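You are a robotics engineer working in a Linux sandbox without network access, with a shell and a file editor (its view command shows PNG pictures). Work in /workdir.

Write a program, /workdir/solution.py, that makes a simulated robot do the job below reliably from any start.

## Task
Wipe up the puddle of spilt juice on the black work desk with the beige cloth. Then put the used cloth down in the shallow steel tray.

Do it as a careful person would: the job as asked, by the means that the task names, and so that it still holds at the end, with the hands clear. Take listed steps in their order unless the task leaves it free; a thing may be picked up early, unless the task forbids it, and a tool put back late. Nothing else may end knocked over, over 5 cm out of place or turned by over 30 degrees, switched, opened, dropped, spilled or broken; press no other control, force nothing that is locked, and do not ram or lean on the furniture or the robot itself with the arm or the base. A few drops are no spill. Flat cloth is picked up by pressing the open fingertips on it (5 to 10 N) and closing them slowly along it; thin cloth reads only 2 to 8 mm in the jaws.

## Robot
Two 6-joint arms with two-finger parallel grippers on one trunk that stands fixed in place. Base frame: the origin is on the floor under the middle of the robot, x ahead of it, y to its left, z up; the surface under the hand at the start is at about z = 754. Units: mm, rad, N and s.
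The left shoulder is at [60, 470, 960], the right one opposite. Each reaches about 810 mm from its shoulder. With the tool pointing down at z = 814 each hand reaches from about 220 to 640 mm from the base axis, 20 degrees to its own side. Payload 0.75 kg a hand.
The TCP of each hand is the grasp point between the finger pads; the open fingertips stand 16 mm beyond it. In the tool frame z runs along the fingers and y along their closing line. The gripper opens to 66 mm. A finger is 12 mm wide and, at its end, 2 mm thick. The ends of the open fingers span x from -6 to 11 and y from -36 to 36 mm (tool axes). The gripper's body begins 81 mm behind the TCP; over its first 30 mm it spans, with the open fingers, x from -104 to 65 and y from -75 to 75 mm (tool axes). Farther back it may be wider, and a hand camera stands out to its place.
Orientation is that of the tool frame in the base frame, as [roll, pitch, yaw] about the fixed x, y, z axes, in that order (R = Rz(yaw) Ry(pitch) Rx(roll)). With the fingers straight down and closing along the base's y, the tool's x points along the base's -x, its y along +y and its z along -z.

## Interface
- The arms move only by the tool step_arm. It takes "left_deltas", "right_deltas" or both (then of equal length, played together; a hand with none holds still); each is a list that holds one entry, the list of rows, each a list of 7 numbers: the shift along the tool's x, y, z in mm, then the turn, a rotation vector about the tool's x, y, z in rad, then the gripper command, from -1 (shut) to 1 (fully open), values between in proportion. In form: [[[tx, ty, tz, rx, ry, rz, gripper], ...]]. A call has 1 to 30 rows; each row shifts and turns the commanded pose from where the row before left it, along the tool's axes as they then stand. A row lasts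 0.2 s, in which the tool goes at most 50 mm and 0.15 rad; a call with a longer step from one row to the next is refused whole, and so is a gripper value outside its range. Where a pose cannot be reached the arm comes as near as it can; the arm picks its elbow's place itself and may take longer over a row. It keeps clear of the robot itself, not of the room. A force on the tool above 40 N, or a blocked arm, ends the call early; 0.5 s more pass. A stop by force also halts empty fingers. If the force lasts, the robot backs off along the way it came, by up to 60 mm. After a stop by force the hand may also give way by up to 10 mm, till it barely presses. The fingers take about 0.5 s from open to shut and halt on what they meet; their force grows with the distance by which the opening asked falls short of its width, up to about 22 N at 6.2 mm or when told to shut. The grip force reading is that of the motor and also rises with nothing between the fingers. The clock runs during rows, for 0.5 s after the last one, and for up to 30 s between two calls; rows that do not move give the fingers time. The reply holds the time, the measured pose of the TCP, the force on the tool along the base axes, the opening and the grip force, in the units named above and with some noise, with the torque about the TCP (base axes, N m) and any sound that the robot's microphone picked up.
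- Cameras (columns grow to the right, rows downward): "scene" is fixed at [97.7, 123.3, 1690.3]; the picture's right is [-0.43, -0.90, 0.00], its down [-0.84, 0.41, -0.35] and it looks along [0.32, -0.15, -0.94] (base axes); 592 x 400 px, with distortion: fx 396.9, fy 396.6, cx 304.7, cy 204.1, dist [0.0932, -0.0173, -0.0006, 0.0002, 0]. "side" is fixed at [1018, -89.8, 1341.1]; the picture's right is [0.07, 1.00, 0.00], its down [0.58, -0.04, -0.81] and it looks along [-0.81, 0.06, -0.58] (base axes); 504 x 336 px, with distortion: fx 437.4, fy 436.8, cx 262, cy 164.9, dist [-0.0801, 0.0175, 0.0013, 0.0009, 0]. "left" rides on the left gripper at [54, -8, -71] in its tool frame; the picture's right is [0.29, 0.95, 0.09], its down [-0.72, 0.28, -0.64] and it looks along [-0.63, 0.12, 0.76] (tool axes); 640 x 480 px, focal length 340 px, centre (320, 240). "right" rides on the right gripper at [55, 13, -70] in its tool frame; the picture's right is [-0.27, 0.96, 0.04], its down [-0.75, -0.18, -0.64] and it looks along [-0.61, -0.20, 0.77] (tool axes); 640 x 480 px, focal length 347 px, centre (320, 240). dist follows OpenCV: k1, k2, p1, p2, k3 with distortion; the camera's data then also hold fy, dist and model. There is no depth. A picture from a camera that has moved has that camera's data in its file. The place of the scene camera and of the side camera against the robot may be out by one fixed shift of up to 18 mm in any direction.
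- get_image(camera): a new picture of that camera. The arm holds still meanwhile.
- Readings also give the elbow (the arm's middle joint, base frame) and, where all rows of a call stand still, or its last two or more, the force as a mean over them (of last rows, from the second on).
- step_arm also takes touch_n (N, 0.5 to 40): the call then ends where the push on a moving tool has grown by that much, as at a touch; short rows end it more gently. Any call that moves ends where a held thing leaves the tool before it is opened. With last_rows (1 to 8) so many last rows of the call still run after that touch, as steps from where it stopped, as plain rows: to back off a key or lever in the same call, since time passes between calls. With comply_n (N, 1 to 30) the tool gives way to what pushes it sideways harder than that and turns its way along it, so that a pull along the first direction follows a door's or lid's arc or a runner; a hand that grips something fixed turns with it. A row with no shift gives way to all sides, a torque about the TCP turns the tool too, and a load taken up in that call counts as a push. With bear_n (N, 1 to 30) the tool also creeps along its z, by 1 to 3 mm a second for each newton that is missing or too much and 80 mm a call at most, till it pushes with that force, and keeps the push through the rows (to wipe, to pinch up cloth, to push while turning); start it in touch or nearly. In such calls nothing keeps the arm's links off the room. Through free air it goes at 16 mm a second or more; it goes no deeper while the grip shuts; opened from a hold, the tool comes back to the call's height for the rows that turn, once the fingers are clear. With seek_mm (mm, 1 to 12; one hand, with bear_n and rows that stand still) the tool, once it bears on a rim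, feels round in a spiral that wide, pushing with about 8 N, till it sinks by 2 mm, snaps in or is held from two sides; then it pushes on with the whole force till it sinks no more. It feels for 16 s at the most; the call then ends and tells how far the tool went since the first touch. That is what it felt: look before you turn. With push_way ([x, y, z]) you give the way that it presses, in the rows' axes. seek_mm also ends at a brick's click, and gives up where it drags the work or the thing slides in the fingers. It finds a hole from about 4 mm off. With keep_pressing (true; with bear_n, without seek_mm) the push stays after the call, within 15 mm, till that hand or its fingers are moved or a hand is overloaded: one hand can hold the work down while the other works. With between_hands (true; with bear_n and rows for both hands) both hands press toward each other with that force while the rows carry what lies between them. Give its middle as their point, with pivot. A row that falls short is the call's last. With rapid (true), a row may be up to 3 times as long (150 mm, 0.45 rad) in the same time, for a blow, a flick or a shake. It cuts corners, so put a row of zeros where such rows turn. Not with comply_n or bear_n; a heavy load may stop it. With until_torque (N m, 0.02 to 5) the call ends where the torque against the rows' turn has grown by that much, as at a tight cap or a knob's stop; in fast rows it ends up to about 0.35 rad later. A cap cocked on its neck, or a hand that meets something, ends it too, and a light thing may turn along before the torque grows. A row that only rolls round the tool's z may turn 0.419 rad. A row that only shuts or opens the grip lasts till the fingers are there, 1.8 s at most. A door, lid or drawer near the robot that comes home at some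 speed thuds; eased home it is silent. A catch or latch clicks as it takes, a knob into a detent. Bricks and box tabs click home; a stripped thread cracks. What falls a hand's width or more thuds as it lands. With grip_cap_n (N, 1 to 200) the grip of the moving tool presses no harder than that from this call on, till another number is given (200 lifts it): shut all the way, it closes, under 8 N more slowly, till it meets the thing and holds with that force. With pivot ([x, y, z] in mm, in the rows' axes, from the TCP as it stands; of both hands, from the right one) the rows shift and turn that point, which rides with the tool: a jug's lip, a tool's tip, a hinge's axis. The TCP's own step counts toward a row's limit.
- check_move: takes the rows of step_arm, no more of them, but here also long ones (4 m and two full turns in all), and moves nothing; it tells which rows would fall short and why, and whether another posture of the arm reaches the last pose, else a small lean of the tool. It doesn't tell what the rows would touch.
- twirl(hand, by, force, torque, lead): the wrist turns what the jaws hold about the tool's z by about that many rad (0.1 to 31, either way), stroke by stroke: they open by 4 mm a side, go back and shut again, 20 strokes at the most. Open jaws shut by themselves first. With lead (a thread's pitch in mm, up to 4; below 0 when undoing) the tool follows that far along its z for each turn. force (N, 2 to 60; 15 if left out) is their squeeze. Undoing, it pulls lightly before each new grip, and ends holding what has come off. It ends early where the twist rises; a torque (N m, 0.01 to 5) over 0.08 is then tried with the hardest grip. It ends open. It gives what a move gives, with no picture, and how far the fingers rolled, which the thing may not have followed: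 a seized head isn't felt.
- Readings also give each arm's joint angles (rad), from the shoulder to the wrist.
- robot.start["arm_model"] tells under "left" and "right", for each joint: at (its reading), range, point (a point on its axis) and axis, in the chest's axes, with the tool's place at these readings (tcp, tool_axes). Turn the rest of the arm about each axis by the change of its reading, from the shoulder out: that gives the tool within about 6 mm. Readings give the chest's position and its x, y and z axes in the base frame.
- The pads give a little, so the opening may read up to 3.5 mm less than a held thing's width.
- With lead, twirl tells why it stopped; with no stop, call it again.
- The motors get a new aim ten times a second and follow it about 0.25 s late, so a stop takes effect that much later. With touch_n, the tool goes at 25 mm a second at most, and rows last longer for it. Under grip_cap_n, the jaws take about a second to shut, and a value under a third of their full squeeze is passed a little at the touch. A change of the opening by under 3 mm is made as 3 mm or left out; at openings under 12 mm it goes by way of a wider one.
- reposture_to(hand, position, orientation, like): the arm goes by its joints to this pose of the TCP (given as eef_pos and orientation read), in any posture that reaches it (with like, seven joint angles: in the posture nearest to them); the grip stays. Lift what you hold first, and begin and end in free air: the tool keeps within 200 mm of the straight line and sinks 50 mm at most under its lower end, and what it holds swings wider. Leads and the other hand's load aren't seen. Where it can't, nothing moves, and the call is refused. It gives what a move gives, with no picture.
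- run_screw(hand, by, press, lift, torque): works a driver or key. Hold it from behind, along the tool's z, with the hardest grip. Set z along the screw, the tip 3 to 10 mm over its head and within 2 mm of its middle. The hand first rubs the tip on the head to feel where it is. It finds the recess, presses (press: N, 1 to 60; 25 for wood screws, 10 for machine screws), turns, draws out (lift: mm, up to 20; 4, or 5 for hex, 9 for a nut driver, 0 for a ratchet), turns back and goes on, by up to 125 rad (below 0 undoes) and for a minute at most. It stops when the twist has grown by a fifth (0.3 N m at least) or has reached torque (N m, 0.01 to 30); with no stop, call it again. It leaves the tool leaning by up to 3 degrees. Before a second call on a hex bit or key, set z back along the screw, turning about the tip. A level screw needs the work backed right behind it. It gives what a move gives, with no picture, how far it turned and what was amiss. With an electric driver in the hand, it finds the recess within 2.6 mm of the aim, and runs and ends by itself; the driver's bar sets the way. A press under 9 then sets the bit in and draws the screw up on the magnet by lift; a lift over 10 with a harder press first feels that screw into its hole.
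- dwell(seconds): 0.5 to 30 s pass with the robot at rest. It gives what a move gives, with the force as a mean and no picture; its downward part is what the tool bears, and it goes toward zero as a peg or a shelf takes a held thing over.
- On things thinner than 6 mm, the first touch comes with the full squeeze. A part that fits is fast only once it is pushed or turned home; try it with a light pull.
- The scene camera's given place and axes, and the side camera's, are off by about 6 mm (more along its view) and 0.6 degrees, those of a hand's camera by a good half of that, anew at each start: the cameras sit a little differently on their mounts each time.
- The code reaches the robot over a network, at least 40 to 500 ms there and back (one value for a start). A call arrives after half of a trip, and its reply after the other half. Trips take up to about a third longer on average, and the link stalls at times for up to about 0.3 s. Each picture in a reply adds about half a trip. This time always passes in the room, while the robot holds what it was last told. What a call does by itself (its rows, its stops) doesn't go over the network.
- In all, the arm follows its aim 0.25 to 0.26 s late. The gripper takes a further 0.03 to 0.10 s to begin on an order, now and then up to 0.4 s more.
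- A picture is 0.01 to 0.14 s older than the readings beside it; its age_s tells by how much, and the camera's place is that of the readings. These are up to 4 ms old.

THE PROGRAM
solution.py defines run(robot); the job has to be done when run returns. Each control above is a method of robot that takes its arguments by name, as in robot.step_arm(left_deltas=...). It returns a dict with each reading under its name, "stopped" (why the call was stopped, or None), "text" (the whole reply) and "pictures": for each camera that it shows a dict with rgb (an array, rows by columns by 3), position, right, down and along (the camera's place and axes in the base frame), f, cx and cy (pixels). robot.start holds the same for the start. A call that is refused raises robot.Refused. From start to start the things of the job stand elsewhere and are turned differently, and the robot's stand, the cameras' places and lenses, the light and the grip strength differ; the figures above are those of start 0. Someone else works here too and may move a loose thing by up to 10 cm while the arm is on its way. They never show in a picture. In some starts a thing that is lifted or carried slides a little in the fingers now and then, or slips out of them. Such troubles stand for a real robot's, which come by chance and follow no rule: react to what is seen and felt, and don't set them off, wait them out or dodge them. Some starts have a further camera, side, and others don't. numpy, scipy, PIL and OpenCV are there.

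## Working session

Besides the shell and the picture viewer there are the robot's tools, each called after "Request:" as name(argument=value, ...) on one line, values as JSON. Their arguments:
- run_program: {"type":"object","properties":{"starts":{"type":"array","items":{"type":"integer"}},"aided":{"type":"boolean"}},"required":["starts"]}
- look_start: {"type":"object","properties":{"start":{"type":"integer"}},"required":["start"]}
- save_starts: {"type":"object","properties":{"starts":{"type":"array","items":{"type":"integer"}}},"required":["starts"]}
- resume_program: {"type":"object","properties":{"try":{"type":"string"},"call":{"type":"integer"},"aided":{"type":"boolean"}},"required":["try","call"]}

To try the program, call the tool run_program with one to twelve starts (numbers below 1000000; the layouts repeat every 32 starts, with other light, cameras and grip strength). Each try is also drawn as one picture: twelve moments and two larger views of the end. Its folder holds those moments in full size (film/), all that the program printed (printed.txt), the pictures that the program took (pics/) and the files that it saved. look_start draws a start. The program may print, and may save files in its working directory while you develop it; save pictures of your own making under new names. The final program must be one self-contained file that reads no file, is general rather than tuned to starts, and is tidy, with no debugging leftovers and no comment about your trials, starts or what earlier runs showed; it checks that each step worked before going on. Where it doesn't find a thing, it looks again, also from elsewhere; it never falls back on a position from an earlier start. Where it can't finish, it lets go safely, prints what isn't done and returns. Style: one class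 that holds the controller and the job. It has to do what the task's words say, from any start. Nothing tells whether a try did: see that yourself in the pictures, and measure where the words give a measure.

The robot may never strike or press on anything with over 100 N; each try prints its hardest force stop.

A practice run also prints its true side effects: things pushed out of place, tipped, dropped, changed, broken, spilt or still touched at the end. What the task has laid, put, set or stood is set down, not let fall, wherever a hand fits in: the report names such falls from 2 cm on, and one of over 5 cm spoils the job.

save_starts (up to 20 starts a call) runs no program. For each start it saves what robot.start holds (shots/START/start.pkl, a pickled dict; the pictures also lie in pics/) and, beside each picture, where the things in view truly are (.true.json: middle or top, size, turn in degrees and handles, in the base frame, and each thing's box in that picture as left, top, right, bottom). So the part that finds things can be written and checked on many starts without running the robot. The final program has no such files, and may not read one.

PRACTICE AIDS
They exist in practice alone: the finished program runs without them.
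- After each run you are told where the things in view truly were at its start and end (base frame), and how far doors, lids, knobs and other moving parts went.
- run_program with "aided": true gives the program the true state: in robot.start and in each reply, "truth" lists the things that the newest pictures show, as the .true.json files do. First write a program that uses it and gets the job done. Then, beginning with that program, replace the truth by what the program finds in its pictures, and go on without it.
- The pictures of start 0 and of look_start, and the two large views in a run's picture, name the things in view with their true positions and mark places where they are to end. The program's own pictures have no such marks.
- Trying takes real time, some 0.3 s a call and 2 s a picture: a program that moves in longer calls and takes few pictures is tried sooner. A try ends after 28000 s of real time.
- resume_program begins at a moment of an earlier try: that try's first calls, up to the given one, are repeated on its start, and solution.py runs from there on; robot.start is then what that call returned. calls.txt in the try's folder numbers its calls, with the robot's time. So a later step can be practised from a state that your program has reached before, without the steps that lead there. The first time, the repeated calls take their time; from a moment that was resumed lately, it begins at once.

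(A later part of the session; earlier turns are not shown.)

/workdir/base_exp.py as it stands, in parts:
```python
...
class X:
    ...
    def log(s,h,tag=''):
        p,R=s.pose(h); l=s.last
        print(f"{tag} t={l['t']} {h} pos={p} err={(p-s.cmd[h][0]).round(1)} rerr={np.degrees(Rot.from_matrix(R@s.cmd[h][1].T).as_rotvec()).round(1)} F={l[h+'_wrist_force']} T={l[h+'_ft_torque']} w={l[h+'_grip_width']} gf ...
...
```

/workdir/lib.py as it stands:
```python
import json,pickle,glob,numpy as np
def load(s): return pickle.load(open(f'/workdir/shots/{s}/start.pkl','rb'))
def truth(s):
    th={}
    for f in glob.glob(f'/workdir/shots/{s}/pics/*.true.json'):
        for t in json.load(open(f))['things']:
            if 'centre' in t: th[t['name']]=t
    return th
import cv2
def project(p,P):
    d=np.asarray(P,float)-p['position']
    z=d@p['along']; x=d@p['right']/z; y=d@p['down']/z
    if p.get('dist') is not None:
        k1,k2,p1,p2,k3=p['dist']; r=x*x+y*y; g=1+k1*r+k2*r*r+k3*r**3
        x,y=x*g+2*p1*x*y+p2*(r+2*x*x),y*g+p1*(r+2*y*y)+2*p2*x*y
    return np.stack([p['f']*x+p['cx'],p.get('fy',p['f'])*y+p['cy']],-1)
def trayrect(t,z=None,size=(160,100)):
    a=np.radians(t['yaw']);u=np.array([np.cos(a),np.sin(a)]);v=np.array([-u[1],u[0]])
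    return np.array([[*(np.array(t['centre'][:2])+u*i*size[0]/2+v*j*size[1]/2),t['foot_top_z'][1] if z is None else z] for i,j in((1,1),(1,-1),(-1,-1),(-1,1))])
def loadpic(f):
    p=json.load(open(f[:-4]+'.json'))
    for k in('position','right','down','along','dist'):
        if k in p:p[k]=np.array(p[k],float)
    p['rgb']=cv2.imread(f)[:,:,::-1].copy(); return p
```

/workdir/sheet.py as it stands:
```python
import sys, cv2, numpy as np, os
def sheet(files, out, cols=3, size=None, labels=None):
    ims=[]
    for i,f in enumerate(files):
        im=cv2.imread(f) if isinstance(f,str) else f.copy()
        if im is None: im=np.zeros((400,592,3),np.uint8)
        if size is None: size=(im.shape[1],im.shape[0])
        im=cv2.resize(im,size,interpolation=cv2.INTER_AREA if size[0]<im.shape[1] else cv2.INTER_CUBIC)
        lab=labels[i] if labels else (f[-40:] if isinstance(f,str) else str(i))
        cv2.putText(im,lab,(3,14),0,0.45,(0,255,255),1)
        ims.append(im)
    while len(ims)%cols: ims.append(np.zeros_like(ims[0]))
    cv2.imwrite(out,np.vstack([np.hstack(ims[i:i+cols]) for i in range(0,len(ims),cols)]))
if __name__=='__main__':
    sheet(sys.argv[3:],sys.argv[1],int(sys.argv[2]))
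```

View /workdir/view/a.png

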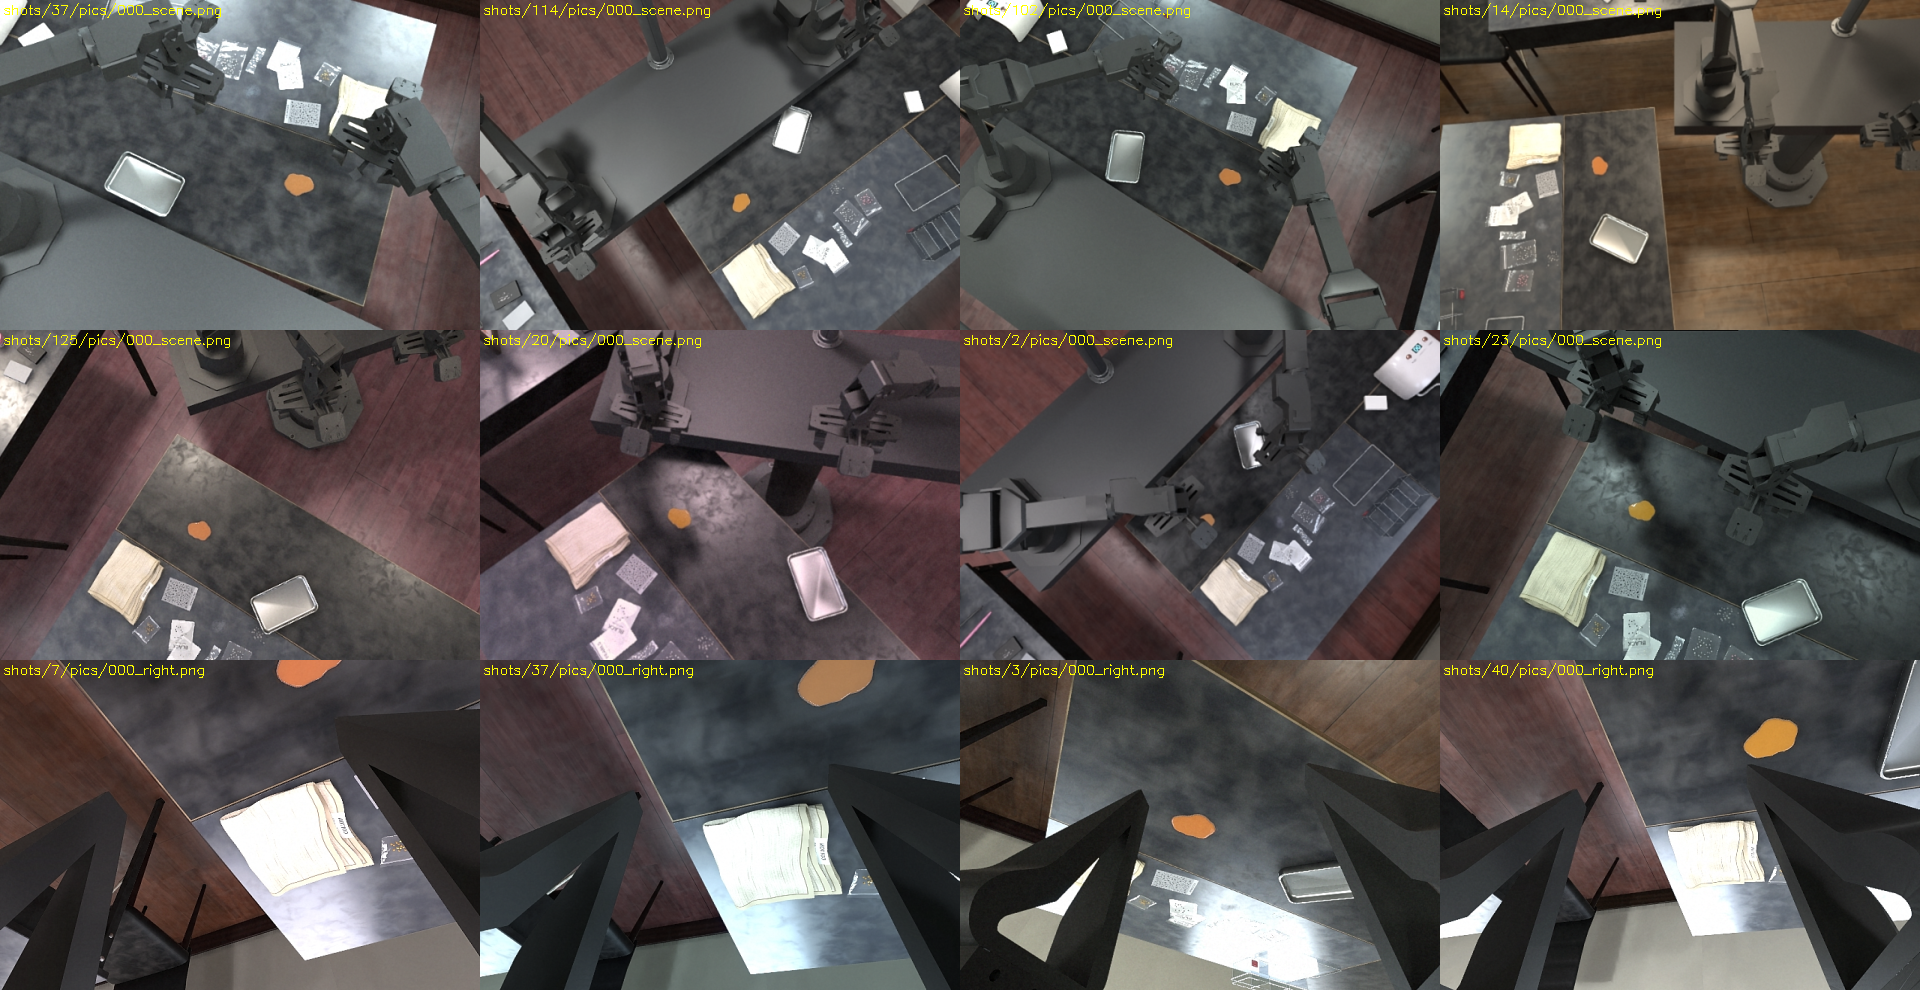

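```bash
mkdir -p /workdir/src && cd /workdir && cat > src/a_head.py <<'E'
"""Wipe up the spilt juice with the cloth, then put the cloth down in the steel tray.

Lengths are in mm and angles in rad.  Things are located on a map made with the scene
camera; the hand cameras tie that map to each arm's own readings.
"""
import itertools

import cv2
import numpy as np
from scipy import ndimage
from scipy.optimize import least_squares
from scipy.spatial.transform import Rotation

# The robot.
SHOULDER = {"left": np.array([60.0, 470.0, 960.0]), "right": np.array([60.0, -470.0, 960.0])}
OTHER = {"left": "right", "right": "left"}
ARM_SPAN = 596.0                # shoulder to wrist, a little short of full stretch
HAND_LENGTH = 200.0             # wrist to TCP
TIP = 16.0                      # TCP to fingertips
PLATE = np.array([[-180.0, -605.0, 785.0], [178.0, 605.0, 835.0]])  # the board the arms stand on
HAND_HULL = np.array([[65, 25, -66], [65, -25, -66], [-104, 25, -81], [-104, -25, -81],
                      [35, 75, -81], [35, -75, -81], [-35, 75, -81], [-35, -75, -81],
                      [0, 105, -115], [0, -105, -115]], float)
UP = np.array([0.0, 0.0, 1.0])

# The things.
DESK_GUESS = 750.0              # only the plane of the map; the hands see and feel the true height
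TRAY_HALF = np.array([79.0, 49.0])
TRAY_RIM = 17.0
CLOTH_THICKNESS = 8.0
E
cat > src/b_vision.py <<'E'


# ---------------------------------------------------------------- geometry

def heading(yaw):
    return np.array([np.cos(yaw), np.sin(yaw)])


def axes(yaw):
    """Rows: the directions along and across something that is turned by yaw."""
    return np.array([heading(yaw), heading(yaw + np.pi / 2)])


def bearing(vector):
    return np.arctan2(vector[..., 1], vector[..., 0])


def wrap(angle, period=2 * np.pi):
    return (angle + period / 2) % period - period / 2


def at_height(xy, z):
    xy = np.asarray(xy, float)[..., :2]
    return np.concatenate([xy, np.full(xy.shape[:-1] + (1,), z)], axis=-1)


def tray_outline(tray, margin=0.0):
    signs = np.array([[1, 1], [1, 0], [1, -1], [0, -1], [-1, -1], [-1, 0], [-1, 1], [0, 1]])
    return tray["centre"] + (signs * (TRAY_HALF + margin)) @ axes(tray["yaw"])


def tray_distance(tray, xy):
    local = (xy - tray["centre"]) @ axes(tray["yaw"]).T
    return np.linalg.norm(np.maximum(np.abs(local) - TRAY_HALF, 0), axis=-1)


# ---------------------------------------------------------------- pictures

def project(view, points):
    """Pixels of base-frame points, and whether they fall within the picture."""
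    rel = np.asarray(points, float) - view["position"]
    depth = np.maximum(rel @ view["along"], 1.0)
    x, y = rel @ view["right"] / depth, rel @ view["down"] / depth
    r2 = np.minimum(x * x + y * y, 2.0)
    if view.get("dist") is not None:
        k1, k2, p1, p2, k3 = view["dist"][:5]
        gain = 1 + r2 * (k1 + r2 * (k2 + r2 * k3))
        x, y = (x * gain + 2 * p1 * x * y + p2 * (r2 + 2 * x * x),
                y * gain + 2 * p2 * x * y + p1 * (r2 + 2 * y * y))
    u, v = view["f"] * x + view["cx"], view.get("fy", view["f"]) * y + view["cy"]
    rows, cols = view["rgb"].shape[:2]
    inside = (depth > 1) & (r2 < 2) & (u > 1) & (u < cols - 2) & (v > 1) & (v < rows - 2)
    return np.clip(np.stack([u, v], axis=-1), -4000, 4000), inside


def to_plane(view, pixels, z):
    """Where the rays through these pixels meet the level plane at z."""
    matrix = np.array([[view["f"], 0, view["cx"]], [0, view.get("fy", view["f"]), view["cy"]], [0, 0, 1]])
    flat = cv2.undistortPoints(np.asarray(pixels, float).reshape(-1, 1, 2), matrix, view.get("dist"))[:, 0]
    rays = flat[:, :1] * view["right"] + flat[:, 1:] * view["down"] + view["along"]
    return (view["position"] + rays * (z - view["position"][2]) / np.minimum(rays[:, 2:], -0.05))[:, :2]


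def turned(view, rotation_vector):
    """The view with its camera turned about the view's pivot."""
    turn = Rotation.from_rotvec(rotation_vector)
    result = dict(view, **{key: turn.apply(view[key]) for key in ("right", "down", "along")})
    result["position"] = view["pivot"] + turn.apply(view["position"] - view["pivot"])
    return result


def colour_layers(rgb):
    """Log brightness, warmth and greenness against the picture's own grey, and where it is burnt out."""
    smooth = cv2.GaussianBlur(rgb.astype(np.float32), (0, 0), 1.0)
    red, green, blue = cv2.split(np.log(smooth + 4))
    light = np.log(cv2.GaussianBlur(rgb.astype(np.float32).mean(axis=2), (0, 0), 0.6) + 4)
    tint = np.dstack([red - blue, green - (red + blue) / 2])
    samples = tint[::4, ::4][(light[::4, ::4] > np.log(22)) & (light[::4, ::4] < np.log(170))]
    grey = np.zeros(2, np.float32)
    for width in (0.15, 0.12, 0.1, 0.1, 0.1):
        weight = np.exp(-((samples - grey) ** 2).sum(axis=1) / (2 * width ** 2))
        grey = weight @ samples / max(weight.sum(), 1e-6)
    return np.dstack([light, tint - grey, smooth.max(axis=2) > 243]).astype(np.float32)


def robot_mask(view, readings):
    """The pixels of a fixed camera that the arms and their board may cover."""
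    mask = np.zeros(view["rgb"].shape[:2], np.uint8)
    for hand, shoulder in SHOULDER.items():
        tcp = np.array(readings[hand + "_eef_pos"], float)
        turn = Rotation.from_euler("xyz", readings[hand + "_orientation"])
        elbow = np.array(readings[hand + "_elbow"], float)
        wrist, palm, snout, one_side, other_side = tcp + turn.apply(
            [[0, 0, -HAND_LENGTH], [0, 0, -110], [-85, 0, -100], [0, 75, -110], [0, -75, -110]])
        for a, b, radius in ((shoulder - 100 * UP, shoulder, 75), (shoulder, elbow, 45), (elbow, wrist, 48),
                             (wrist, tcp, 45), (palm, snout, 38), (one_side, other_side, 42)):
            points = np.linspace(a, b, 14)
            depths = np.maximum((points - view["position"]) @ view["along"], 50.0)
            for (u, v), depth in zip(project(view, points)[0], depths):
                cv2.circle(mask, (int(u), int(v)), int(view["f"] * radius / depth), 1, -1)
    xs, ys = np.linspace(*PLATE[:, 0], 4), np.linspace(*PLATE[:, 1], 11)
    for i, j in itertools.product(range(len(xs) - 1), range(len(ys) - 1)):
        pixels, _ = project(view, list(itertools.product(xs[i:i + 2], ys[j:j + 2], PLATE[:, 2])))
        cv2.fillConvexPoly(mask, cv2.convexHull(pixels.astype(np.int32)), 1)
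    return mask


def finger_mask(view, tcp, rotation, opening):
    """The pixels of a hand camera that the hand's own fingers may cover."""
    mask = np.zeros(view["rgb"].shape[:2], np.uint8)
    for side in (-1, 1):
        corners = [[x, side * (opening / 2 + y), z]
                   for z, xs, ys in ((18, (-8, 12), (-2, 5)), (-15, (-14, 15), (-2, 20)), (-55, (-22, 20), (-2, 42)))
                   for x in xs for y in ys]
        pixels, _ = project(view, tcp + np.array(corners) @ rotation.T)
        cv2.fillConvexPoly(mask, cv2.convexHull(pixels.astype(np.int32)), 1)
    return mask


def make_view(camera, picture, readings):
    """A picture with its colour layers and a last layer that tells where the robot is in the way."""
    view = dict(picture, rgb=np.asarray(picture["rgb"]), on_hand=camera in SHOULDER)
    for key in ("position", "right", "down", "along", "dist"):
        if view.get(key) is not None:
            view[key] = np.array(view[key], float)
    if view["on_hand"]:
        view["pivot"] = np.array(readings[camera + "_eef_pos"], float)
        rotation = Rotation.from_euler("xyz", readings[camera + "_orientation"]).as_matrix()
        hidden = finger_mask(view, view["pivot"], rotation, readings[camera + "_grip_width"])
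    else:
        view["pivot"] = view["position"]
        hidden = robot_mask(view, readings)
    view["layers"] = colour_layers(view["rgb"])
    view["hidden"] = hidden
    return view


def sample(view, grid, z):
    """The colour layers at a 2-D array of places on the plane z, and which of them are in sight."""
    pixels, inside = project(view, at_height(grid, z))
    pixels = pixels.astype(np.float32)
    layers = cv2.remap(view["layers"], pixels, None, cv2.INTER_LINEAR, borderMode=cv2.BORDER_REPLICATE)
    return layers, inside & (cv2.remap(view["hidden"], pixels, None, cv2.INTER_NEAREST) == 0)


def make_grid(low, high, cell):
    return np.stack(np.meshgrid(np.arange(low[0], high[0], cell), np.arange(low[1], high[1], cell),
                                indexing="ij"), axis=-1)


def within_range(xy, limit=900.0):
    """Places near enough to an arm to be part of the job."""
    return (np.hypot(xy[..., 0] - SHOULDER["left"][0], np.abs(xy[..., 1]) - SHOULDER["left"][1]) < limit) \
        & (xy[..., 0] > -250)


def top_view(view, z, cell, near=None, radius=260.0):
    """The picture redrawn from above: the places, their colour layers and which are in sight."""
    if near is None:
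        coarse = make_grid((-250, -1400), (1000, 1400), 25.0)
        useful = sample(view, coarse, z)[1] & within_range(coarse)
        if view["on_hand"]:
            useful &= np.linalg.norm(coarse - view["position"][:2], axis=-1) < 2 * (view["position"][2] - z)
        places = coarse[useful] if useful.any() else coarse[0, :1]
        grid = make_grid(places.min(axis=0) - 100, places.max(axis=0) + 100, cell)
    else:
        grid = make_grid(near - radius, near + radius, cell)
    return (grid, *sample(view, grid, z))


def disc(radius):
    size = 2 * int(round(radius)) + 1
    return cv2.getStructuringElement(cv2.MORPH_ELLIPSE, (size, size))


def blobs(mask, cell, smallest, largest, border=30.0):
    """Each patch of the mask within these areas: a window around it, and the filled patch in that window."""
    count, labels, stats, _ = cv2.connectedComponentsWithStats(mask.astype(np.uint8), connectivity=4)
    pad = int(border / cell)
    for label in range(1, count):
        left, top, width, height, cells = stats[label]
        if smallest <= cells * cell ** 2 <= largest:
            window = np.s_[max(top - pad, 0):top + height + pad, max(left - pad, 0):left + width + pad]
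            yield window, ndimage.binary_fill_holes(labels[window] == label)


def signed_distance(patch, cell):
    """Distance from the patch's edge: positive outside, negative inside."""
    patch = patch.astype(np.uint8)
    return cell * (cv2.distanceTransform(1 - patch, cv2.DIST_L2, 3) - cv2.distanceTransform(patch, cv2.DIST_L2, 3))


def best_of(found):
    return max(found, key=lambda thing: thing["score"], default=None)


# ---------------------------------------------------------------- finding the things

def find_puddle(view, z, near=None):
    """A strongly coloured, roundish patch with dark bare desk all around it."""
    cell = 2.5
    grid, layers, seen = top_view(view, z, cell, near, 150.0)
    mask = cv2.morphologyEx((layers[..., 1] > 0.42).astype(np.uint8), cv2.MORPH_OPEN, disc(2))
    mask = cv2.morphologyEx(mask, cv2.MORPH_CLOSE, disc(3))
    found = []
    for window, patch in blobs(mask, cell, 500, 14000):
        light, warmth = layers[window][..., 0], layers[window][..., 1]
        distance = signed_distance(patch, cell)
        ring = (distance > 7) & (distance < 25)
        places = grid[window][patch]
        centre, radius = cv2.minEnclosingCircle(places.astype(np.float32))
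        roundness = len(places) * cell ** 2 / (np.pi * radius ** 2)
        bare = np.mean(warmth[ring] < 0.25)
        contrast = np.median(light[patch]) - np.median(light[ring])
        in_picture = project(view, at_height(grid[window][distance < 6], z))[1].all()
        if in_picture and within_range(np.array(centre), 830) and roundness > 0.35 and bare > 0.8 \
                and contrast > -0.45 and seen[window][patch].mean() > 0.6:
            score = roundness + bare + min(np.median(warmth[patch]), 0.9) + min(len(places) * cell ** 2 / 2000, 1) \
                - np.percentile(light[ring], 90) + np.percentile(light[ring], 50)
            found.append({"centre": np.array(centre), "radius": radius, "score": score,
                          "whole": seen[window][distance < 6].all()})
    return best_of(found)


def find_cloth(view, z, near=None, tray=None):
    """A bright, faintly warm patch of the cloth's size; tray is an empty tray to leave out."""
    cell = 2.5
    grid, layers, seen = top_view(view, z + CLOTH_THICKNESS, cell, near)
    light, warmth, _, burnt = cv2.split(cv2.GaussianBlur(layers, (0, 0), 1.0))
    warmth = np.where(burnt > 0.3, np.maximum(warmth, 0.1), warmth)
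    likeness = light + 3.5 * np.clip(warmth, -0.1, 0.15) - 2.0 * np.clip(warmth - 0.45, 0, 0.2)
    allowed = project(view, at_height(grid, z + CLOTH_THICKNESS))[1]
    if tray is not None:
        allowed &= tray_distance(tray, grid) > 3
    found = []
    for level in np.arange(4.3, 6.0, 0.12):
        mask = cv2.morphologyEx(((likeness > level) & allowed).astype(np.uint8), cv2.MORPH_CLOSE, disc(1))
        for window, patch in blobs(cv2.morphologyEx(mask, cv2.MORPH_OPEN, disc(6)), cell, 7000, 60000):
            distance = signed_distance(patch, cell)
            ring, hem = (distance > 3) & (distance < 11), (distance < -3) & (distance > -11)
            open_ring = ring & seen[window]
            if open_ring.sum() < 0.4 * ring.sum():
                continue
            places = grid[window][patch]
            middle, sides, degrees = cv2.minAreaRect(places.astype(np.float32))
            area = len(places) * cell ** 2
            tint = np.median(warmth[window][patch])
            edge = np.percentile(likeness[window][hem], 12) - np.percentile(likeness[window][open_ring], 88)
            warmer = tint - np.percentile(warmth[window][open_ring], 35)
            if not within_range(np.array(middle), 850) or edge < 0.15 or warmer < 0.05 or tint > 0.5:
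                continue
            score = min(edge, 0.6) + 0.3 * edge + 5 * min(warmer, 0.15) + area / max(sides[0] * sides[1], 1) \
                - abs(np.log(area / 22000))
            found.append({"centre": places.mean(axis=0), "size": np.array(sorted(sides, reverse=True)),
                          "yaw": np.radians(degrees) + (0 if sides[0] > sides[1] else np.pi / 2),
                          "places": places, "score": score, "whole": open_ring.sum() > 0.93 * ring.sum()})
    return best_of([thing for thing in found if thing["score"] > 1.0])


def tray_guesses(view, z, near=None):
    """Likely (centre, yaw) of the tray: rectangles of its size that are brighter inside along every side."""
    cell = 3.5
    grid, layers, seen = top_view(view, z + TRAY_RIM, cell, near)
    light = layers[..., 0]
    size = int(np.hypot(*light.shape))
    middle = (light.shape[1] / 2, light.shape[0] / 2)
    half = np.round(TRAY_HALF / cell).astype(int)
    slack = 5 if view["on_hand"] else 3
    guesses = []
    for degrees in range(0, 180, 5):
        matrix = cv2.getRotationMatrix2D(middle, degrees, 1.0)
        matrix[:, 2] += size / 2 - np.array(middle)
        image = cv2.warpAffine(light, matrix, (size, size), borderMode=cv2.BORDER_REPLICATE)
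        clear = cv2.warpAffine(seen.astype(np.uint8), matrix, (size, size), flags=cv2.INTER_NEAREST) > 0
        sides = []
        for axis, sign in itertools.product((0, 1), (1, -1)):
            step = np.clip((np.roll(image, sign, axis) - np.roll(image, -2 * sign, axis)) / 0.45, -0.3, 1)
            length = int(1.7 * half[1 - axis]) | 1
            step = cv2.blur(np.where(clear, step, np.float32(0.3)), (length, 1) if axis == 0 else (1, length))
            step = cv2.dilate(step, np.ones((slack, 1) if axis == 0 else (1, slack), np.uint8))
            sides.append(np.roll(step, -sign * half[axis], axis))
        score = sum(sides) / 4 + np.minimum.reduce(sides)
        back = cv2.invertAffineTransform(matrix)
        for _ in range(3):
            _, value, _, (col, row) = cv2.minMaxLoc(score)
            cv2.circle(score, (col, row), int(70 / cell), -1.0, -1)
            guesses.append((value, grid[0, 0] + cell * (back @ [col, row, 1])[::-1], bearing(back[::-1, 1])))
    chosen = []
    for value, centre, yaw in sorted(guesses, key=lambda guess: -guess[0]):
        if value > 0.65 and all(np.linalg.norm(centre - other) > 40 for other, _ in chosen):
            chosen.append((centre, yaw))
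    return chosen[:5]


def rim_line(view, tray, axis, sign, reach):
    """Two pixels on the outermost bright line near one side of the tray and its contrast, or None if hidden."""
    normal, tangent = sign * axes(tray["yaw"])[axis], axes(tray["yaw"])[1 - axis]
    along = np.linspace(-1, 1, 48) * (TRAY_HALF[1 - axis] - 14)
    across = np.arange(-reach, reach + 14, 0.25)
    gap, band = (12, 40) if view["on_hand"] else (20, 32)
    best = None
    for slope in np.linspace(-1, 1, 25) * reach / 100:
        line = tray["centre"] + along[:, None] * (tangent + slope * normal) + TRAY_HALF[axis] * normal
        layers, seen = sample(view, line[:, None] + across[:, None] * normal, tray["z"])
        rows = seen[:, :-band // 2].all(axis=1)
        if rows.mean() < 0.35:
            continue
        profile = layers[rows, :, 0].mean(axis=0)
        outside = np.lib.stride_tricks.sliding_window_view(profile[gap:], band).max(axis=1)
        response = profile[:len(outside)] - outside
        peak = response.argmax()
        if best is None or response[peak] > best[1]:
            ends = line[rows][[0, -1]] + across[peak] * normal
            best = project(view, at_height(ends, tray["z"]))[0], response[peak]
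    return best


def fit_tray(view, z, centre, yaw):
    """Fit the rim.  Seen from a hand, its perspective also gives its height and the hand's true tilt."""
    spread = np.array([15.0, 0.06, 0.06]) if view["on_hand"] else np.array([0.1, 1e-4, 1e-4])
    state = np.array([*centre, yaw, 0.0, 0.0, 0.0])

    def unpack(state):
        return {"centre": state[:2], "yaw": state[2], "z": z + TRAY_RIM + state[3], "tilt": np.append(state[4:], 0)}

    def misfit(state, lines):
        tray = unpack(state)
        level = turned(view, tray["tilt"])
        errors = [(to_plane(level, pixels, tray["z"]) - tray["centre"]) @ axes(tray["yaw"])[axis] * sign
                  - TRAY_HALF[axis] for (axis, sign), (pixels, _) in lines.items()]
        return np.concatenate([*errors, 0.3 * state[3:] / spread])

    for reach in (14.0, 5.0, 2.0) if view["on_hand"] else (9.0, 4.0):
        tray = unpack(state)
        level = turned(view, tray["tilt"])
        lines = {side: rim_line(level, tray, *side, reach) for side in itertools.product((0, 1), (1, -1))}
        lines = {side: line for side, line in lines.items() if line is not None}
        if len(lines) < 3:
            return None
        state = least_squares(misfit, state, args=(lines,), x_scale=[1, 1, 0.01, 1, 0.01, 0.01]).x
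    tray = unpack(state)
    local = make_grid(-TRAY_HALF - 24, TRAY_HALF + 24, 2.0)
    layers, seen = sample(turned(view, tray["tilt"]), tray["centre"] + local @ axes(tray["yaw"]), tray["z"])
    beyond = (np.abs(local) - TRAY_HALF).max(axis=-1)
    floor, around = seen & (beyond < -18), seen & (beyond > 8)
    if floor.sum() < 200 or around.sum() < 200:
        return None
    brighter, warmer = (np.median(layers[floor], axis=0) - np.median(layers[around], axis=0))[:2]
    contrast = min(line[1] for line in lines.values())
    tray["error"] = np.abs(misfit(state, lines)[:-3]).max()
    tray["whole"] = len(lines) == 4
    tray["score"] = min(contrast, 0.6) + min(brighter, 0.6) + 0.3 * tray["whole"] - 0.1 * tray["error"]
    return tray if contrast > 0.12 and brighter > 0.12 and warmer < 0.16 and tray["error"] < 4 else None


def find_tray(view, z, near=None):
    fits = [fit_tray(view, z, centre, yaw) for centre, yaw in tray_guesses(view, z, near)]
    return best_of([tray for tray in fits if tray is not None and within_range(tray["centre"])])
E
cat > tv.py <<'E'
import os,time,sys
from lib import load,truth,trayrect
from sheet import sheet
exec(open('src/a_head.py').read()+open('src/b_vision.py').read())
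def draw(v,z,t,c,p):
    im=v['rgb'][:,:,::-1].copy()
    cv2.drawContours(im,cv2.findContours(v['hidden'],1,1)[0],-1,(255,0,0),1)
    P=lambda q,z,v=v:project(v,at_height(q,z))[0].round().astype(np.int32)
    if t: cv2.polylines(im,[P(tray_outline(t),t['z'],turned(v,t['tilt']))],True,(0,255,0),1)
    if c: cv2.polylines(im,[P(c['centre']+(np.array([[1,1],[1,-1],[-1,-1],[-1,1]])*c['size']/2)@axes(c['yaw']),z+8)],True,(255,0,255),1)
    if p: cv2.polylines(im,[P(p['centre']+p['radius']*heading(np.linspace(0,6.28,20)).T,z)],True,(255,255,0),1)
    return im
if __name__=='__main__':
    cam=sys.argv[1]
    S=sorted(int(s) for s in os.listdir('shots')) if len(sys.argv)<3 else [int(a) for a in sys.argv[2:]]
    ims=[];labs=[];T=np.zeros(4)
    for s in S:
        d=load(s);th=truth(s)
        if cam not in d['pictures']: continue
        t0=time.process_time();v=make_view(cam,d['pictures'][cam],d)
        t1=time.process_time();t=find_tray(v,750.)
        t2=time.process_time();c=find_cloth(v,750.,tray=t)
        t3=time.process_time();p=find_puddle(v,750.);T+=np.diff([t0,t1,t2,t3,time.process_time()])
        o=f'{s:3d} ';bad=False
        if t is None:o+='NO TRAY ';bad=True
        else:
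            o+=f"tray sc={t['score']:.2f} e={t['error']:.1f} w={int(t['whole'])} "
            if 'steel tool tray' in th:
                e=t['centre']-th['steel tool tray']['centre'][:2];o+=f"{e.round()} {np.degrees(wrap(t['yaw']-np.radians(th['steel tool tray']['yaw']),np.pi)):.1f} "
                bad|=np.linalg.norm(e)>40
        if c is None:o+='NO CLOTH ';bad=True
        else:
            o+=f"| cloth sc={c['score']:.2f} w={int(c['whole'])} {c['size'].round()} "
            if 'beige cloth' in th:
                e=c['centre']-th['beige cloth']['centre'][:2];o+=f'{e.round()} ';bad|=np.linalg.norm(e)>40
        if p is None:o+='NO PUDDLE';bad=True
        else:
            o+=f"| pud sc={p['score']:.2f} w={int(p['whole'])} r={p['radius']:.0f} {p['centre'].round()}"
            if c: dd=np.linalg.norm(p['centre']-c['centre']);o+=f' d={dd:.0f}';bad|=abs(dd-230)>50
        if bad or len(sys.argv)>2 or os.environ.get('ALL'): print(o,'BAD' if bad else '')
        if bad or len(sys.argv)>2: ims.append(draw(v,750.,t,c,p));labs.append(str(s))
    print(T/len(S),len(ims),'of',len(S))
    if ims: sheet(ims[:16],'view/a.png',4,(480,330),labs)
E
ALL=1 python3 tv.py scene
```

```text
  0 NO TRAY | cloth sc=2.35 w=1 [175. 158.] [6. 6.] | pud sc=3.46 w=1 r=34 [ 331. -155.] d=236 BAD
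  1 tray sc=1.33 e=1.7 w=1 [7. 2.] -0.5 | cloth sc=2.16 w=0 [175. 153.] [15. 19.] | pud sc=3.55 w=1 r=34 [ 356. -162.] d=235 
  2 NO TRAY | cloth sc=2.48 w=1 [165. 148.] [-7. 11.] | pud sc=2.51 w=0 r=25 [391. -94.] d=235 BAD
  3 tray sc=1.41 e=0.9 w=1 [-5.  4.] 0.1 | cloth sc=2.42 w=1 [170. 153.] [-2.  4.] | pud sc=3.57 w=1 r=34 [ 486. -435.] d=234 
  4 tray sc=1.14 e=0.6 w=0 [ 6. -1.] 0.3 | cloth sc=2.35 w=0 [175. 155.] [15.  4.] | pud sc=3.56 w=1 r=35 [355. -91.] d=237 
  5 tray sc=1.10 e=1.0 w=0 [ -4. -13.] 0.0 | cloth sc=2.35 w=0 [173. 154.] [ 5. -5.] | pud sc=3.49 w=1 r=34 [ 219. -280.] d=231 
  6 tray sc=1.10 e=1.0 w=0 [ 0. -5.] -0.2 | cloth sc=2.41 w=1 [168. 152.] [-6.  1.] | pud sc=3.46 w=1 r=34 [395. -39.] d=230 
  7 tray sc=1.37 e=1.3 w=1 [-19.  -1.] -0.4 | cloth sc=2.26 w=0 [173. 157.] [-11.  14.] | pud sc=3.41 w=1 r=34 [326. -49.] d=240 
  8 tray sc=1.44 e=0.6 w=1 | cloth sc=2.43 w=1 [169. 152.] | pud sc=3.51 w=1 r=34 [766. 515.] d=234 
  9 tray sc=1.45 e=0.5 w=1 [-0.  9.] -0.1 | cloth sc=2.30 w=1 [174. 158.] [-0.  3.] | pud sc=3.43 w=1 r=35 [ 362. -129.] d=237 
 10 tray sc=1.18 e=0.2 w=0 [-12.   9.] -0.7 | cloth sc=2.29 w=1 [180. 155.] [-10.   0.] | pud sc=3.13 w=1 r=33 [ 365. -106.] d=239 
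 11 tray sc=1.36 e=1.4 w=1 [-15.  -1.] 0.1 | cloth sc=2.46 w=1 [170. 154.] [-16.   1.] | pud sc=3.56 w=1 r=34 [398. -51.] d=233 
 12 tray sc=1.33 e=1.7 w=1 [-9. -2.] 0.4 | cloth sc=2.39 w=0 [168. 153.] [-15.   8.] | pud sc=3.56 w=1 r=34 [ 381. -100.] d=230 
 13 NO TRAY | cloth sc=2.41 w=1 [165. 151.] [-19.  -6.] | pud sc=3.41 w=1 r=35 [416. -46.] d=227 BAD
 14 tray sc=1.36 e=1.4 w=1 [-0. -8.] 1.1 | cloth sc=2.15 w=1 [177. 160.] [ -0. -17.] | pud sc=3.53 w=1 r=35 [ 279. -862.] d=238 
 15 tray sc=1.40 e=1.0 w=1 [ 9. -3.] -0.4 | cloth sc=2.38 w=1 [175. 152.] [10.  1.] | pud sc=3.29 w=1 r=34 [ 410. -125.] d=233 
 16 tray sc=1.07 e=1.3 w=0 [19. -6.] -0.7 | cloth sc=1.68 w=0 [151. 104.] [28. 30.] | pud sc=3.49 w=1 r=35 [ 436. -129.] d=238 BAD
 17 tray sc=1.15 e=0.5 w=0 [1. 2.] -0.2 | cloth sc=2.35 w=0 [172. 158.] [7. 2.] | pud sc=3.56 w=1 r=36 [ 416. -106.] d=239 
 18 tray sc=-0.02 e=4.0 w=0 [345. -19.] -35.7 | cloth sc=2.45 w=0 [178. 155.] [24.  7.] | pud sc=3.54 w=1 r=35 [398. -74.] d=236 BAD
 19 tray sc=1.47 e=0.3 w=1 [-14.  -8.] 0.4 | cloth sc=2.22 w=1 [175. 155.] [-14.  -6.] | pud sc=3.12 w=1 r=33 [418. -68.] d=231 
 20 tray sc=1.28 e=2.2 w=1 [-7. -4.] -0.0 | cloth sc=2.27 w=1 [174. 156.] [-5.  6.] | pud sc=3.27 w=1 r=32 [ 366. -332.] d=229 
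 21 tray sc=1.10 e=1.0 w=0 [-10. -13.] -0.4 | cloth sc=2.44 w=1 [172. 154.] [-8. -9.] | pud sc=3.54 w=1 r=35 [360. -80.] d=233 
 22 tray sc=1.37 e=1.3 w=1 | cloth sc=2.41 w=1 [172. 157.] [23. -4.] | pud sc=3.36 w=1 r=33 [ 175. -846.] d=233 
 23 tray sc=1.22 e=1.8 w=1 [-10.   7.] 0.1 | cloth sc=2.42 w=1 [169. 151.] [-7. 15.] | pud sc=3.03 w=1 r=34 [386. -98.] d=230 
 24 tray sc=1.28 e=2.2 w=1 [ 2. 23.] -0.1 | cloth sc=2.08 w=0 [171. 155.] [ 9. 43.] | pud sc=3.49 w=1 r=34 [429. -98.] d=238 BAD
 25 tray sc=1.09 e=1.1 w=0 [ -3. -10.] -0.1 | cloth sc=2.42 w=1 [172. 150.] [-4. -7.] | pud sc=3.25 w=1 r=34 [ 419. -130.] d=232 
 26 tray sc=1.00 e=2.0 w=0 [16. -3.] -0.3 | cloth sc=2.46 w=0 [171. 151.] [13.  3.] | pud sc=3.46 w=1 r=33 [361. -66.] d=231 
 27 NO TRAY | cloth sc=2.38 w=1 [171. 155.] [ 7. -2.] | pud sc=3.53 w=1 r=34 [ 440. -112.] d=233 BAD
 28 NO TRAY | cloth sc=2.33 w=0 [177. 155.] [ 7. 18.] | pud sc=3.59 w=1 r=37 [  -88. -1051.] d=1098 BAD
 29 NO TRAY | cloth sc=2.44 w=0 [176. 152.] [ 21. -17.] NO PUDDLE BAD
 30 tray sc=1.38 e=1.2 w=1 [ 6. -7.] -0.5 | cloth sc=2.41 w=1 [173. 150.] [ 4. -8.] | pud sc=3.57 w=1 r=35 [ 298. -844.] d=235 
 31 tray sc=1.30 e=2.0 w=1 [-4.  2.] 0.1 | cloth sc=1.15 w=1 [136.  86.] [ 71. 216.] | pud sc=3.55 w=1 r=34 [355. -95.] d=301 BAD
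 32 NO TRAY NO CLOTH | pud sc=3.54 w=1 r=35 [ 332. -146.] BAD
 33 tray sc=1.40 e=0.7 w=1 [3. 0.] -0.0 | cloth sc=2.34 w=0 [172. 152.] [7. 5.] | pud sc=3.54 w=1 r=34 [ 356. -162.] d=234 
 34 tray sc=1.13 e=0.7 w=0 [10. -0.] 0.6 | cloth sc=2.46 w=1 [170. 152.] [12.  3.] | pud sc=3.16 w=1 r=32 [ 409. -111.] d=233 
 35 tray sc=1.37 e=1.3 w=1 [17. -7.] -0.6 | cloth sc=2.31 w=1 [170. 152.] [12. -6.] | pud sc=3.08 w=1 r=35 [425. -75.] d=232 
 37 tray sc=1.33 e=1.7 w=1 [-2.  3.] -1.3 | cloth sc=1.47 w=1 [134.  85.] [ 41. 223.] | pud sc=3.44 w=1 r=34 [391. -25.] d=297 BAD
 40 tray sc=1.22 e=2.8 w=1 [  7. -12.] -0.2 | cloth sc=2.48 w=1 [169. 151.] [ 5. -8.] | pud sc=3.41 w=1 r=36 [416. -41.] d=231 
 46 tray sc=1.15 e=0.5 w=0 [ 3. 17.] 0.3 | cloth sc=2.27 w=0 [178. 157.] [ 4. 32.] | pud sc=3.41 w=0 r=35 [438. -46.] d=232 
 72 tray sc=1.47 e=0.3 w=1 [-3. -0.] -1.2 | cloth sc=2.40 w=0 [170. 151.] [-8. -2.] | pud sc=3.48 w=1 r=34 [401. -32.] d=234 
100 tray sc=1.21 e=2.9 w=1 [-14.   1.] -0.1 | cloth sc=2.41 w=0 [173. 157.] [-15.  15.] | pud sc=3.37 w=1 r=34 [331. -82.] d=230 
101 tray sc=1.45 e=0.5 w=1 [ 2. -6.] -0.3 | cloth sc=2.48 w=0 [172. 156.] [6. 1.] NO PUDDLE BAD
102 tray sc=1.36 e=1.4 w=1 [-9. 21.] -0.4 | cloth sc=2.23 w=0 [172. 158.] [-1. 37.] | pud sc=3.50 w=1 r=34 [388. -15.] d=238 
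103 NO TRAY | cloth sc=2.40 w=0 [167. 152.] [-8. 14.] | pud sc=3.47 w=1 r=35 [340. -42.] d=231 BAD
104 tray sc=0.98 e=2.2 w=0 [-5. -5.] -0.2 | cloth sc=2.47 w=0 [170. 154.] [-3. -1.] NO PUDDLE BAD
105 tray sc=1.32 e=1.8 w=1 [  3. -23.] -0.2 | cloth sc=2.37 w=1 [173. 158.] [  8. -23.] NO PUDDLE BAD
106 tray sc=1.09 e=1.1 w=0 [10. -2.] 2.5 | cloth sc=2.36 w=0 [175. 157.] [23.  9.] | pud sc=3.52 w=1 r=35 [ 388. -111.] d=242 
107 tray sc=1.41 e=0.9 w=1 [-10.   1.] 0.5 | cloth sc=2.46 w=0 [177. 148.] [-5.  2.] | pud sc=3.38 w=0 r=35 [405. -52.] d=235 
108 tray sc=1.41 e=0.9 w=1 [ 4. -6.] 0.1 | cloth sc=2.43 w=0 [172. 152.] [ 5. -2.] | pud sc=3.59 w=1 r=35 [ 396. -109.] d=234 
109 tray sc=1.15 e=0.5 w=0 [-14.  15.] -0.3 | cloth sc=2.42 w=0 [166. 150.] [-19.   8.] | pud sc=3.10 w=1 r=36 [415. -25.] d=232 
110 tray sc=1.43 e=0.7 w=1 [-9. 10.] 0.8 | cloth sc=2.39 w=1 [175. 157.] [-1. 10.] | pud sc=3.53 w=1 r=35 [432. -54.] d=235 
111 tray sc=1.43 e=0.7 w=1 [ -0. -13.] -1.1 | cloth sc=2.35 w=1 [175. 152.] [ -4. -17.] | pud sc=3.31 w=1 r=34 [ 398. -138.] d=234 
112 NO TRAY | cloth sc=2.42 w=1 [169. 153.] [13. -5.] | pud sc=3.22 w=1 r=35 [ 435. -130.] d=233 BAD
113 NO TRAY | cloth sc=2.48 w=1 [165. 150.] [-4.  9.] | pud sc=3.42 w=1 r=34 [ 414. -102.] d=231 BAD
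114 NO TRAY | cloth sc=2.44 w=1 [172. 148.] [-21.  -3.] | pud sc=3.57 w=1 r=34 [309. -79.] d=232 BAD
115 NO TRAY | cloth sc=2.40 w=1 [170. 152.] [-3. -7.] NO PUDDLE BAD
116 tray sc=1.10 e=1.0 w=0 [14. -1.] 0.1 | cloth sc=2.40 w=1 [171. 154.] [17. -1.] | pud sc=3.53 w=1 r=35 [ 532. -174.] d=235 
117 tray sc=1.13 e=0.7 w=0 [-4. -1.] -0.2 | cloth sc=2.47 w=1 [172. 153.] [-5.  6.] | pud sc=3.57 w=1 r=35 [365. -65.] d=231 
118 NO TRAY | cloth sc=2.35 w=0 [178. 158.] [30. -8.] | pud sc=3.55 w=1 r=35 [ 415. -116.] d=243 BAD
119 tray sc=1.04 e=2.6 w=1 [-12.  -1.] -0.1 | cloth sc=2.46 w=1 [166. 149.] [-13.   9.] | pud sc=3.44 w=1 r=33 [ 380. -105.] d=230 
120 tray sc=1.33 e=1.7 w=1 [-16.  -4.] -0.1 | cloth sc=2.53 w=0 [167. 152.] [-18.  -1.] NO PUDDLE BAD
121 tray sc=0.21 e=3.3 w=0 [199.  41.] 85.0 | cloth sc=2.48 w=0 [175. 152.] [ 1. -3.] | pud sc=3.45 w=0 r=35 [ 419. -129.] d=235 BAD
122 tray sc=1.30 e=2.0 w=1 | cloth sc=2.38 w=1 [174. 155.] [ 21. -29.] | pud sc=3.59 w=1 r=36 [ 342. -840.] d=239 
123 tray sc=1.36 e=1.4 w=1 [ 7. 13.] 0.1 | cloth sc=1.97 w=0 [177. 158.] [20. 39.] | pud sc=3.36 w=0 r=34 [444. -94.] d=235 BAD
124 tray sc=0.95 e=2.5 w=0 [-17.  -0.] 1.5 | cloth sc=2.34 w=1 [172. 155.] [-16.   2.] | pud sc=2.84 w=1 r=33 [316. -81.] d=233 
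125 tray sc=1.41 e=0.9 w=1 | cloth sc=2.37 w=1 [176. 153.] [-0. 13.] | pud sc=3.45 w=1 r=33 [ 489. -662.] d=239 
126 NO TRAY | cloth sc=1.51 w=0 [110. 102.] [46. 40.] | pud sc=3.53 w=1 r=35 [ 356. -111.] d=267 BAD
127 tray sc=1.40 e=1.0 w=1 [-19.  16.] 0.4 | cloth sc=2.40 w=0 [168. 151.] [-19.  17.] | pud sc=3.56 w=1 r=35 [342. -81.] d=234 
128 tray sc=1.14 e=0.6 w=0 [10. 17.] -0.7 | cloth sc=2.49 w=0 [169. 151.] [ 1. 24.] | pud sc=3.41 w=1 r=32 [ 335. -139.] d=228 
129 tray sc=1.36 e=1.4 w=1 [-7. -2.] -1.1 | cloth sc=2.41 w=1 [172. 152.] [-7. -2.] | pud sc=3.56 w=1 r=35 [ 344. -166.] d=234 
130 tray sc=1.38 e=1.2 w=1 [-11.   9.] 0.7 | cloth sc=2.43 w=0 [172. 155.] [-3.  8.] | pud sc=3.53 w=1 r=35 [ 388. -109.] d=237 
131 NO TRAY | cloth sc=2.43 w=1 [170. 155.] [ -2. -12.] | pud sc=3.16 w=1 r=34 [409. -82.] d=232 BAD
132 tray sc=1.31 e=1.9 w=1 [-5. 10.] 0.2 | cloth sc=2.41 w=0 [178. 146.] [-11.  27.] | pud sc=3.56 w=1 r=34 [342. -75.] d=222 
133 tray sc=1.39 e=1.1 w=1 | cloth sc=2.48 w=0 [170. 151.] NO PUDDLE BAD
134 tray sc=1.35 e=1.5 w=1 [  3. -13.] -0.9 | cloth sc=2.43 w=0 [172. 154.] [  0. -11.] | pud sc=3.45 w=1 r=35 [400. -49.] d=232 
135 tray sc=1.38 e=1.2 w=1 [-11. -11.] 0.6 | cloth sc=2.21 w=1 [180. 163.] [ -5. -21.] | pud sc=3.50 w=1 r=35 [ 492. -731.] d=238 
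136 tray sc=1.45 e=0.5 w=1 | cloth sc=2.36 w=1 [172. 154.] | pud sc=3.45 w=1 r=34 [754. 505.] d=234 
137 tray sc=0.91 e=1.8 w=0 [318. 471.] 3.7 | cloth sc=2.45 w=0 [176. 147.] [ 1. 22.] | pud sc=3.55 w=1 r=36 [ 370. -118.] d=228 BAD
138 tray sc=1.13 e=0.7 w=0 | cloth sc=2.37 w=0 [177. 150.] | pud sc=3.57 w=1 r=34 [ 369. -108.] d=232 
139 tray sc=1.29 e=2.1 w=1 [ 11. -22.] 0.1 | cloth sc=2.41 w=0 [169. 156.] [  1. -14.] | pud sc=3.21 w=1 r=33 [424. -71.] d=223 
[0.02297788 0.61197754 0.11483511 0.02275518] 28 of 80
```

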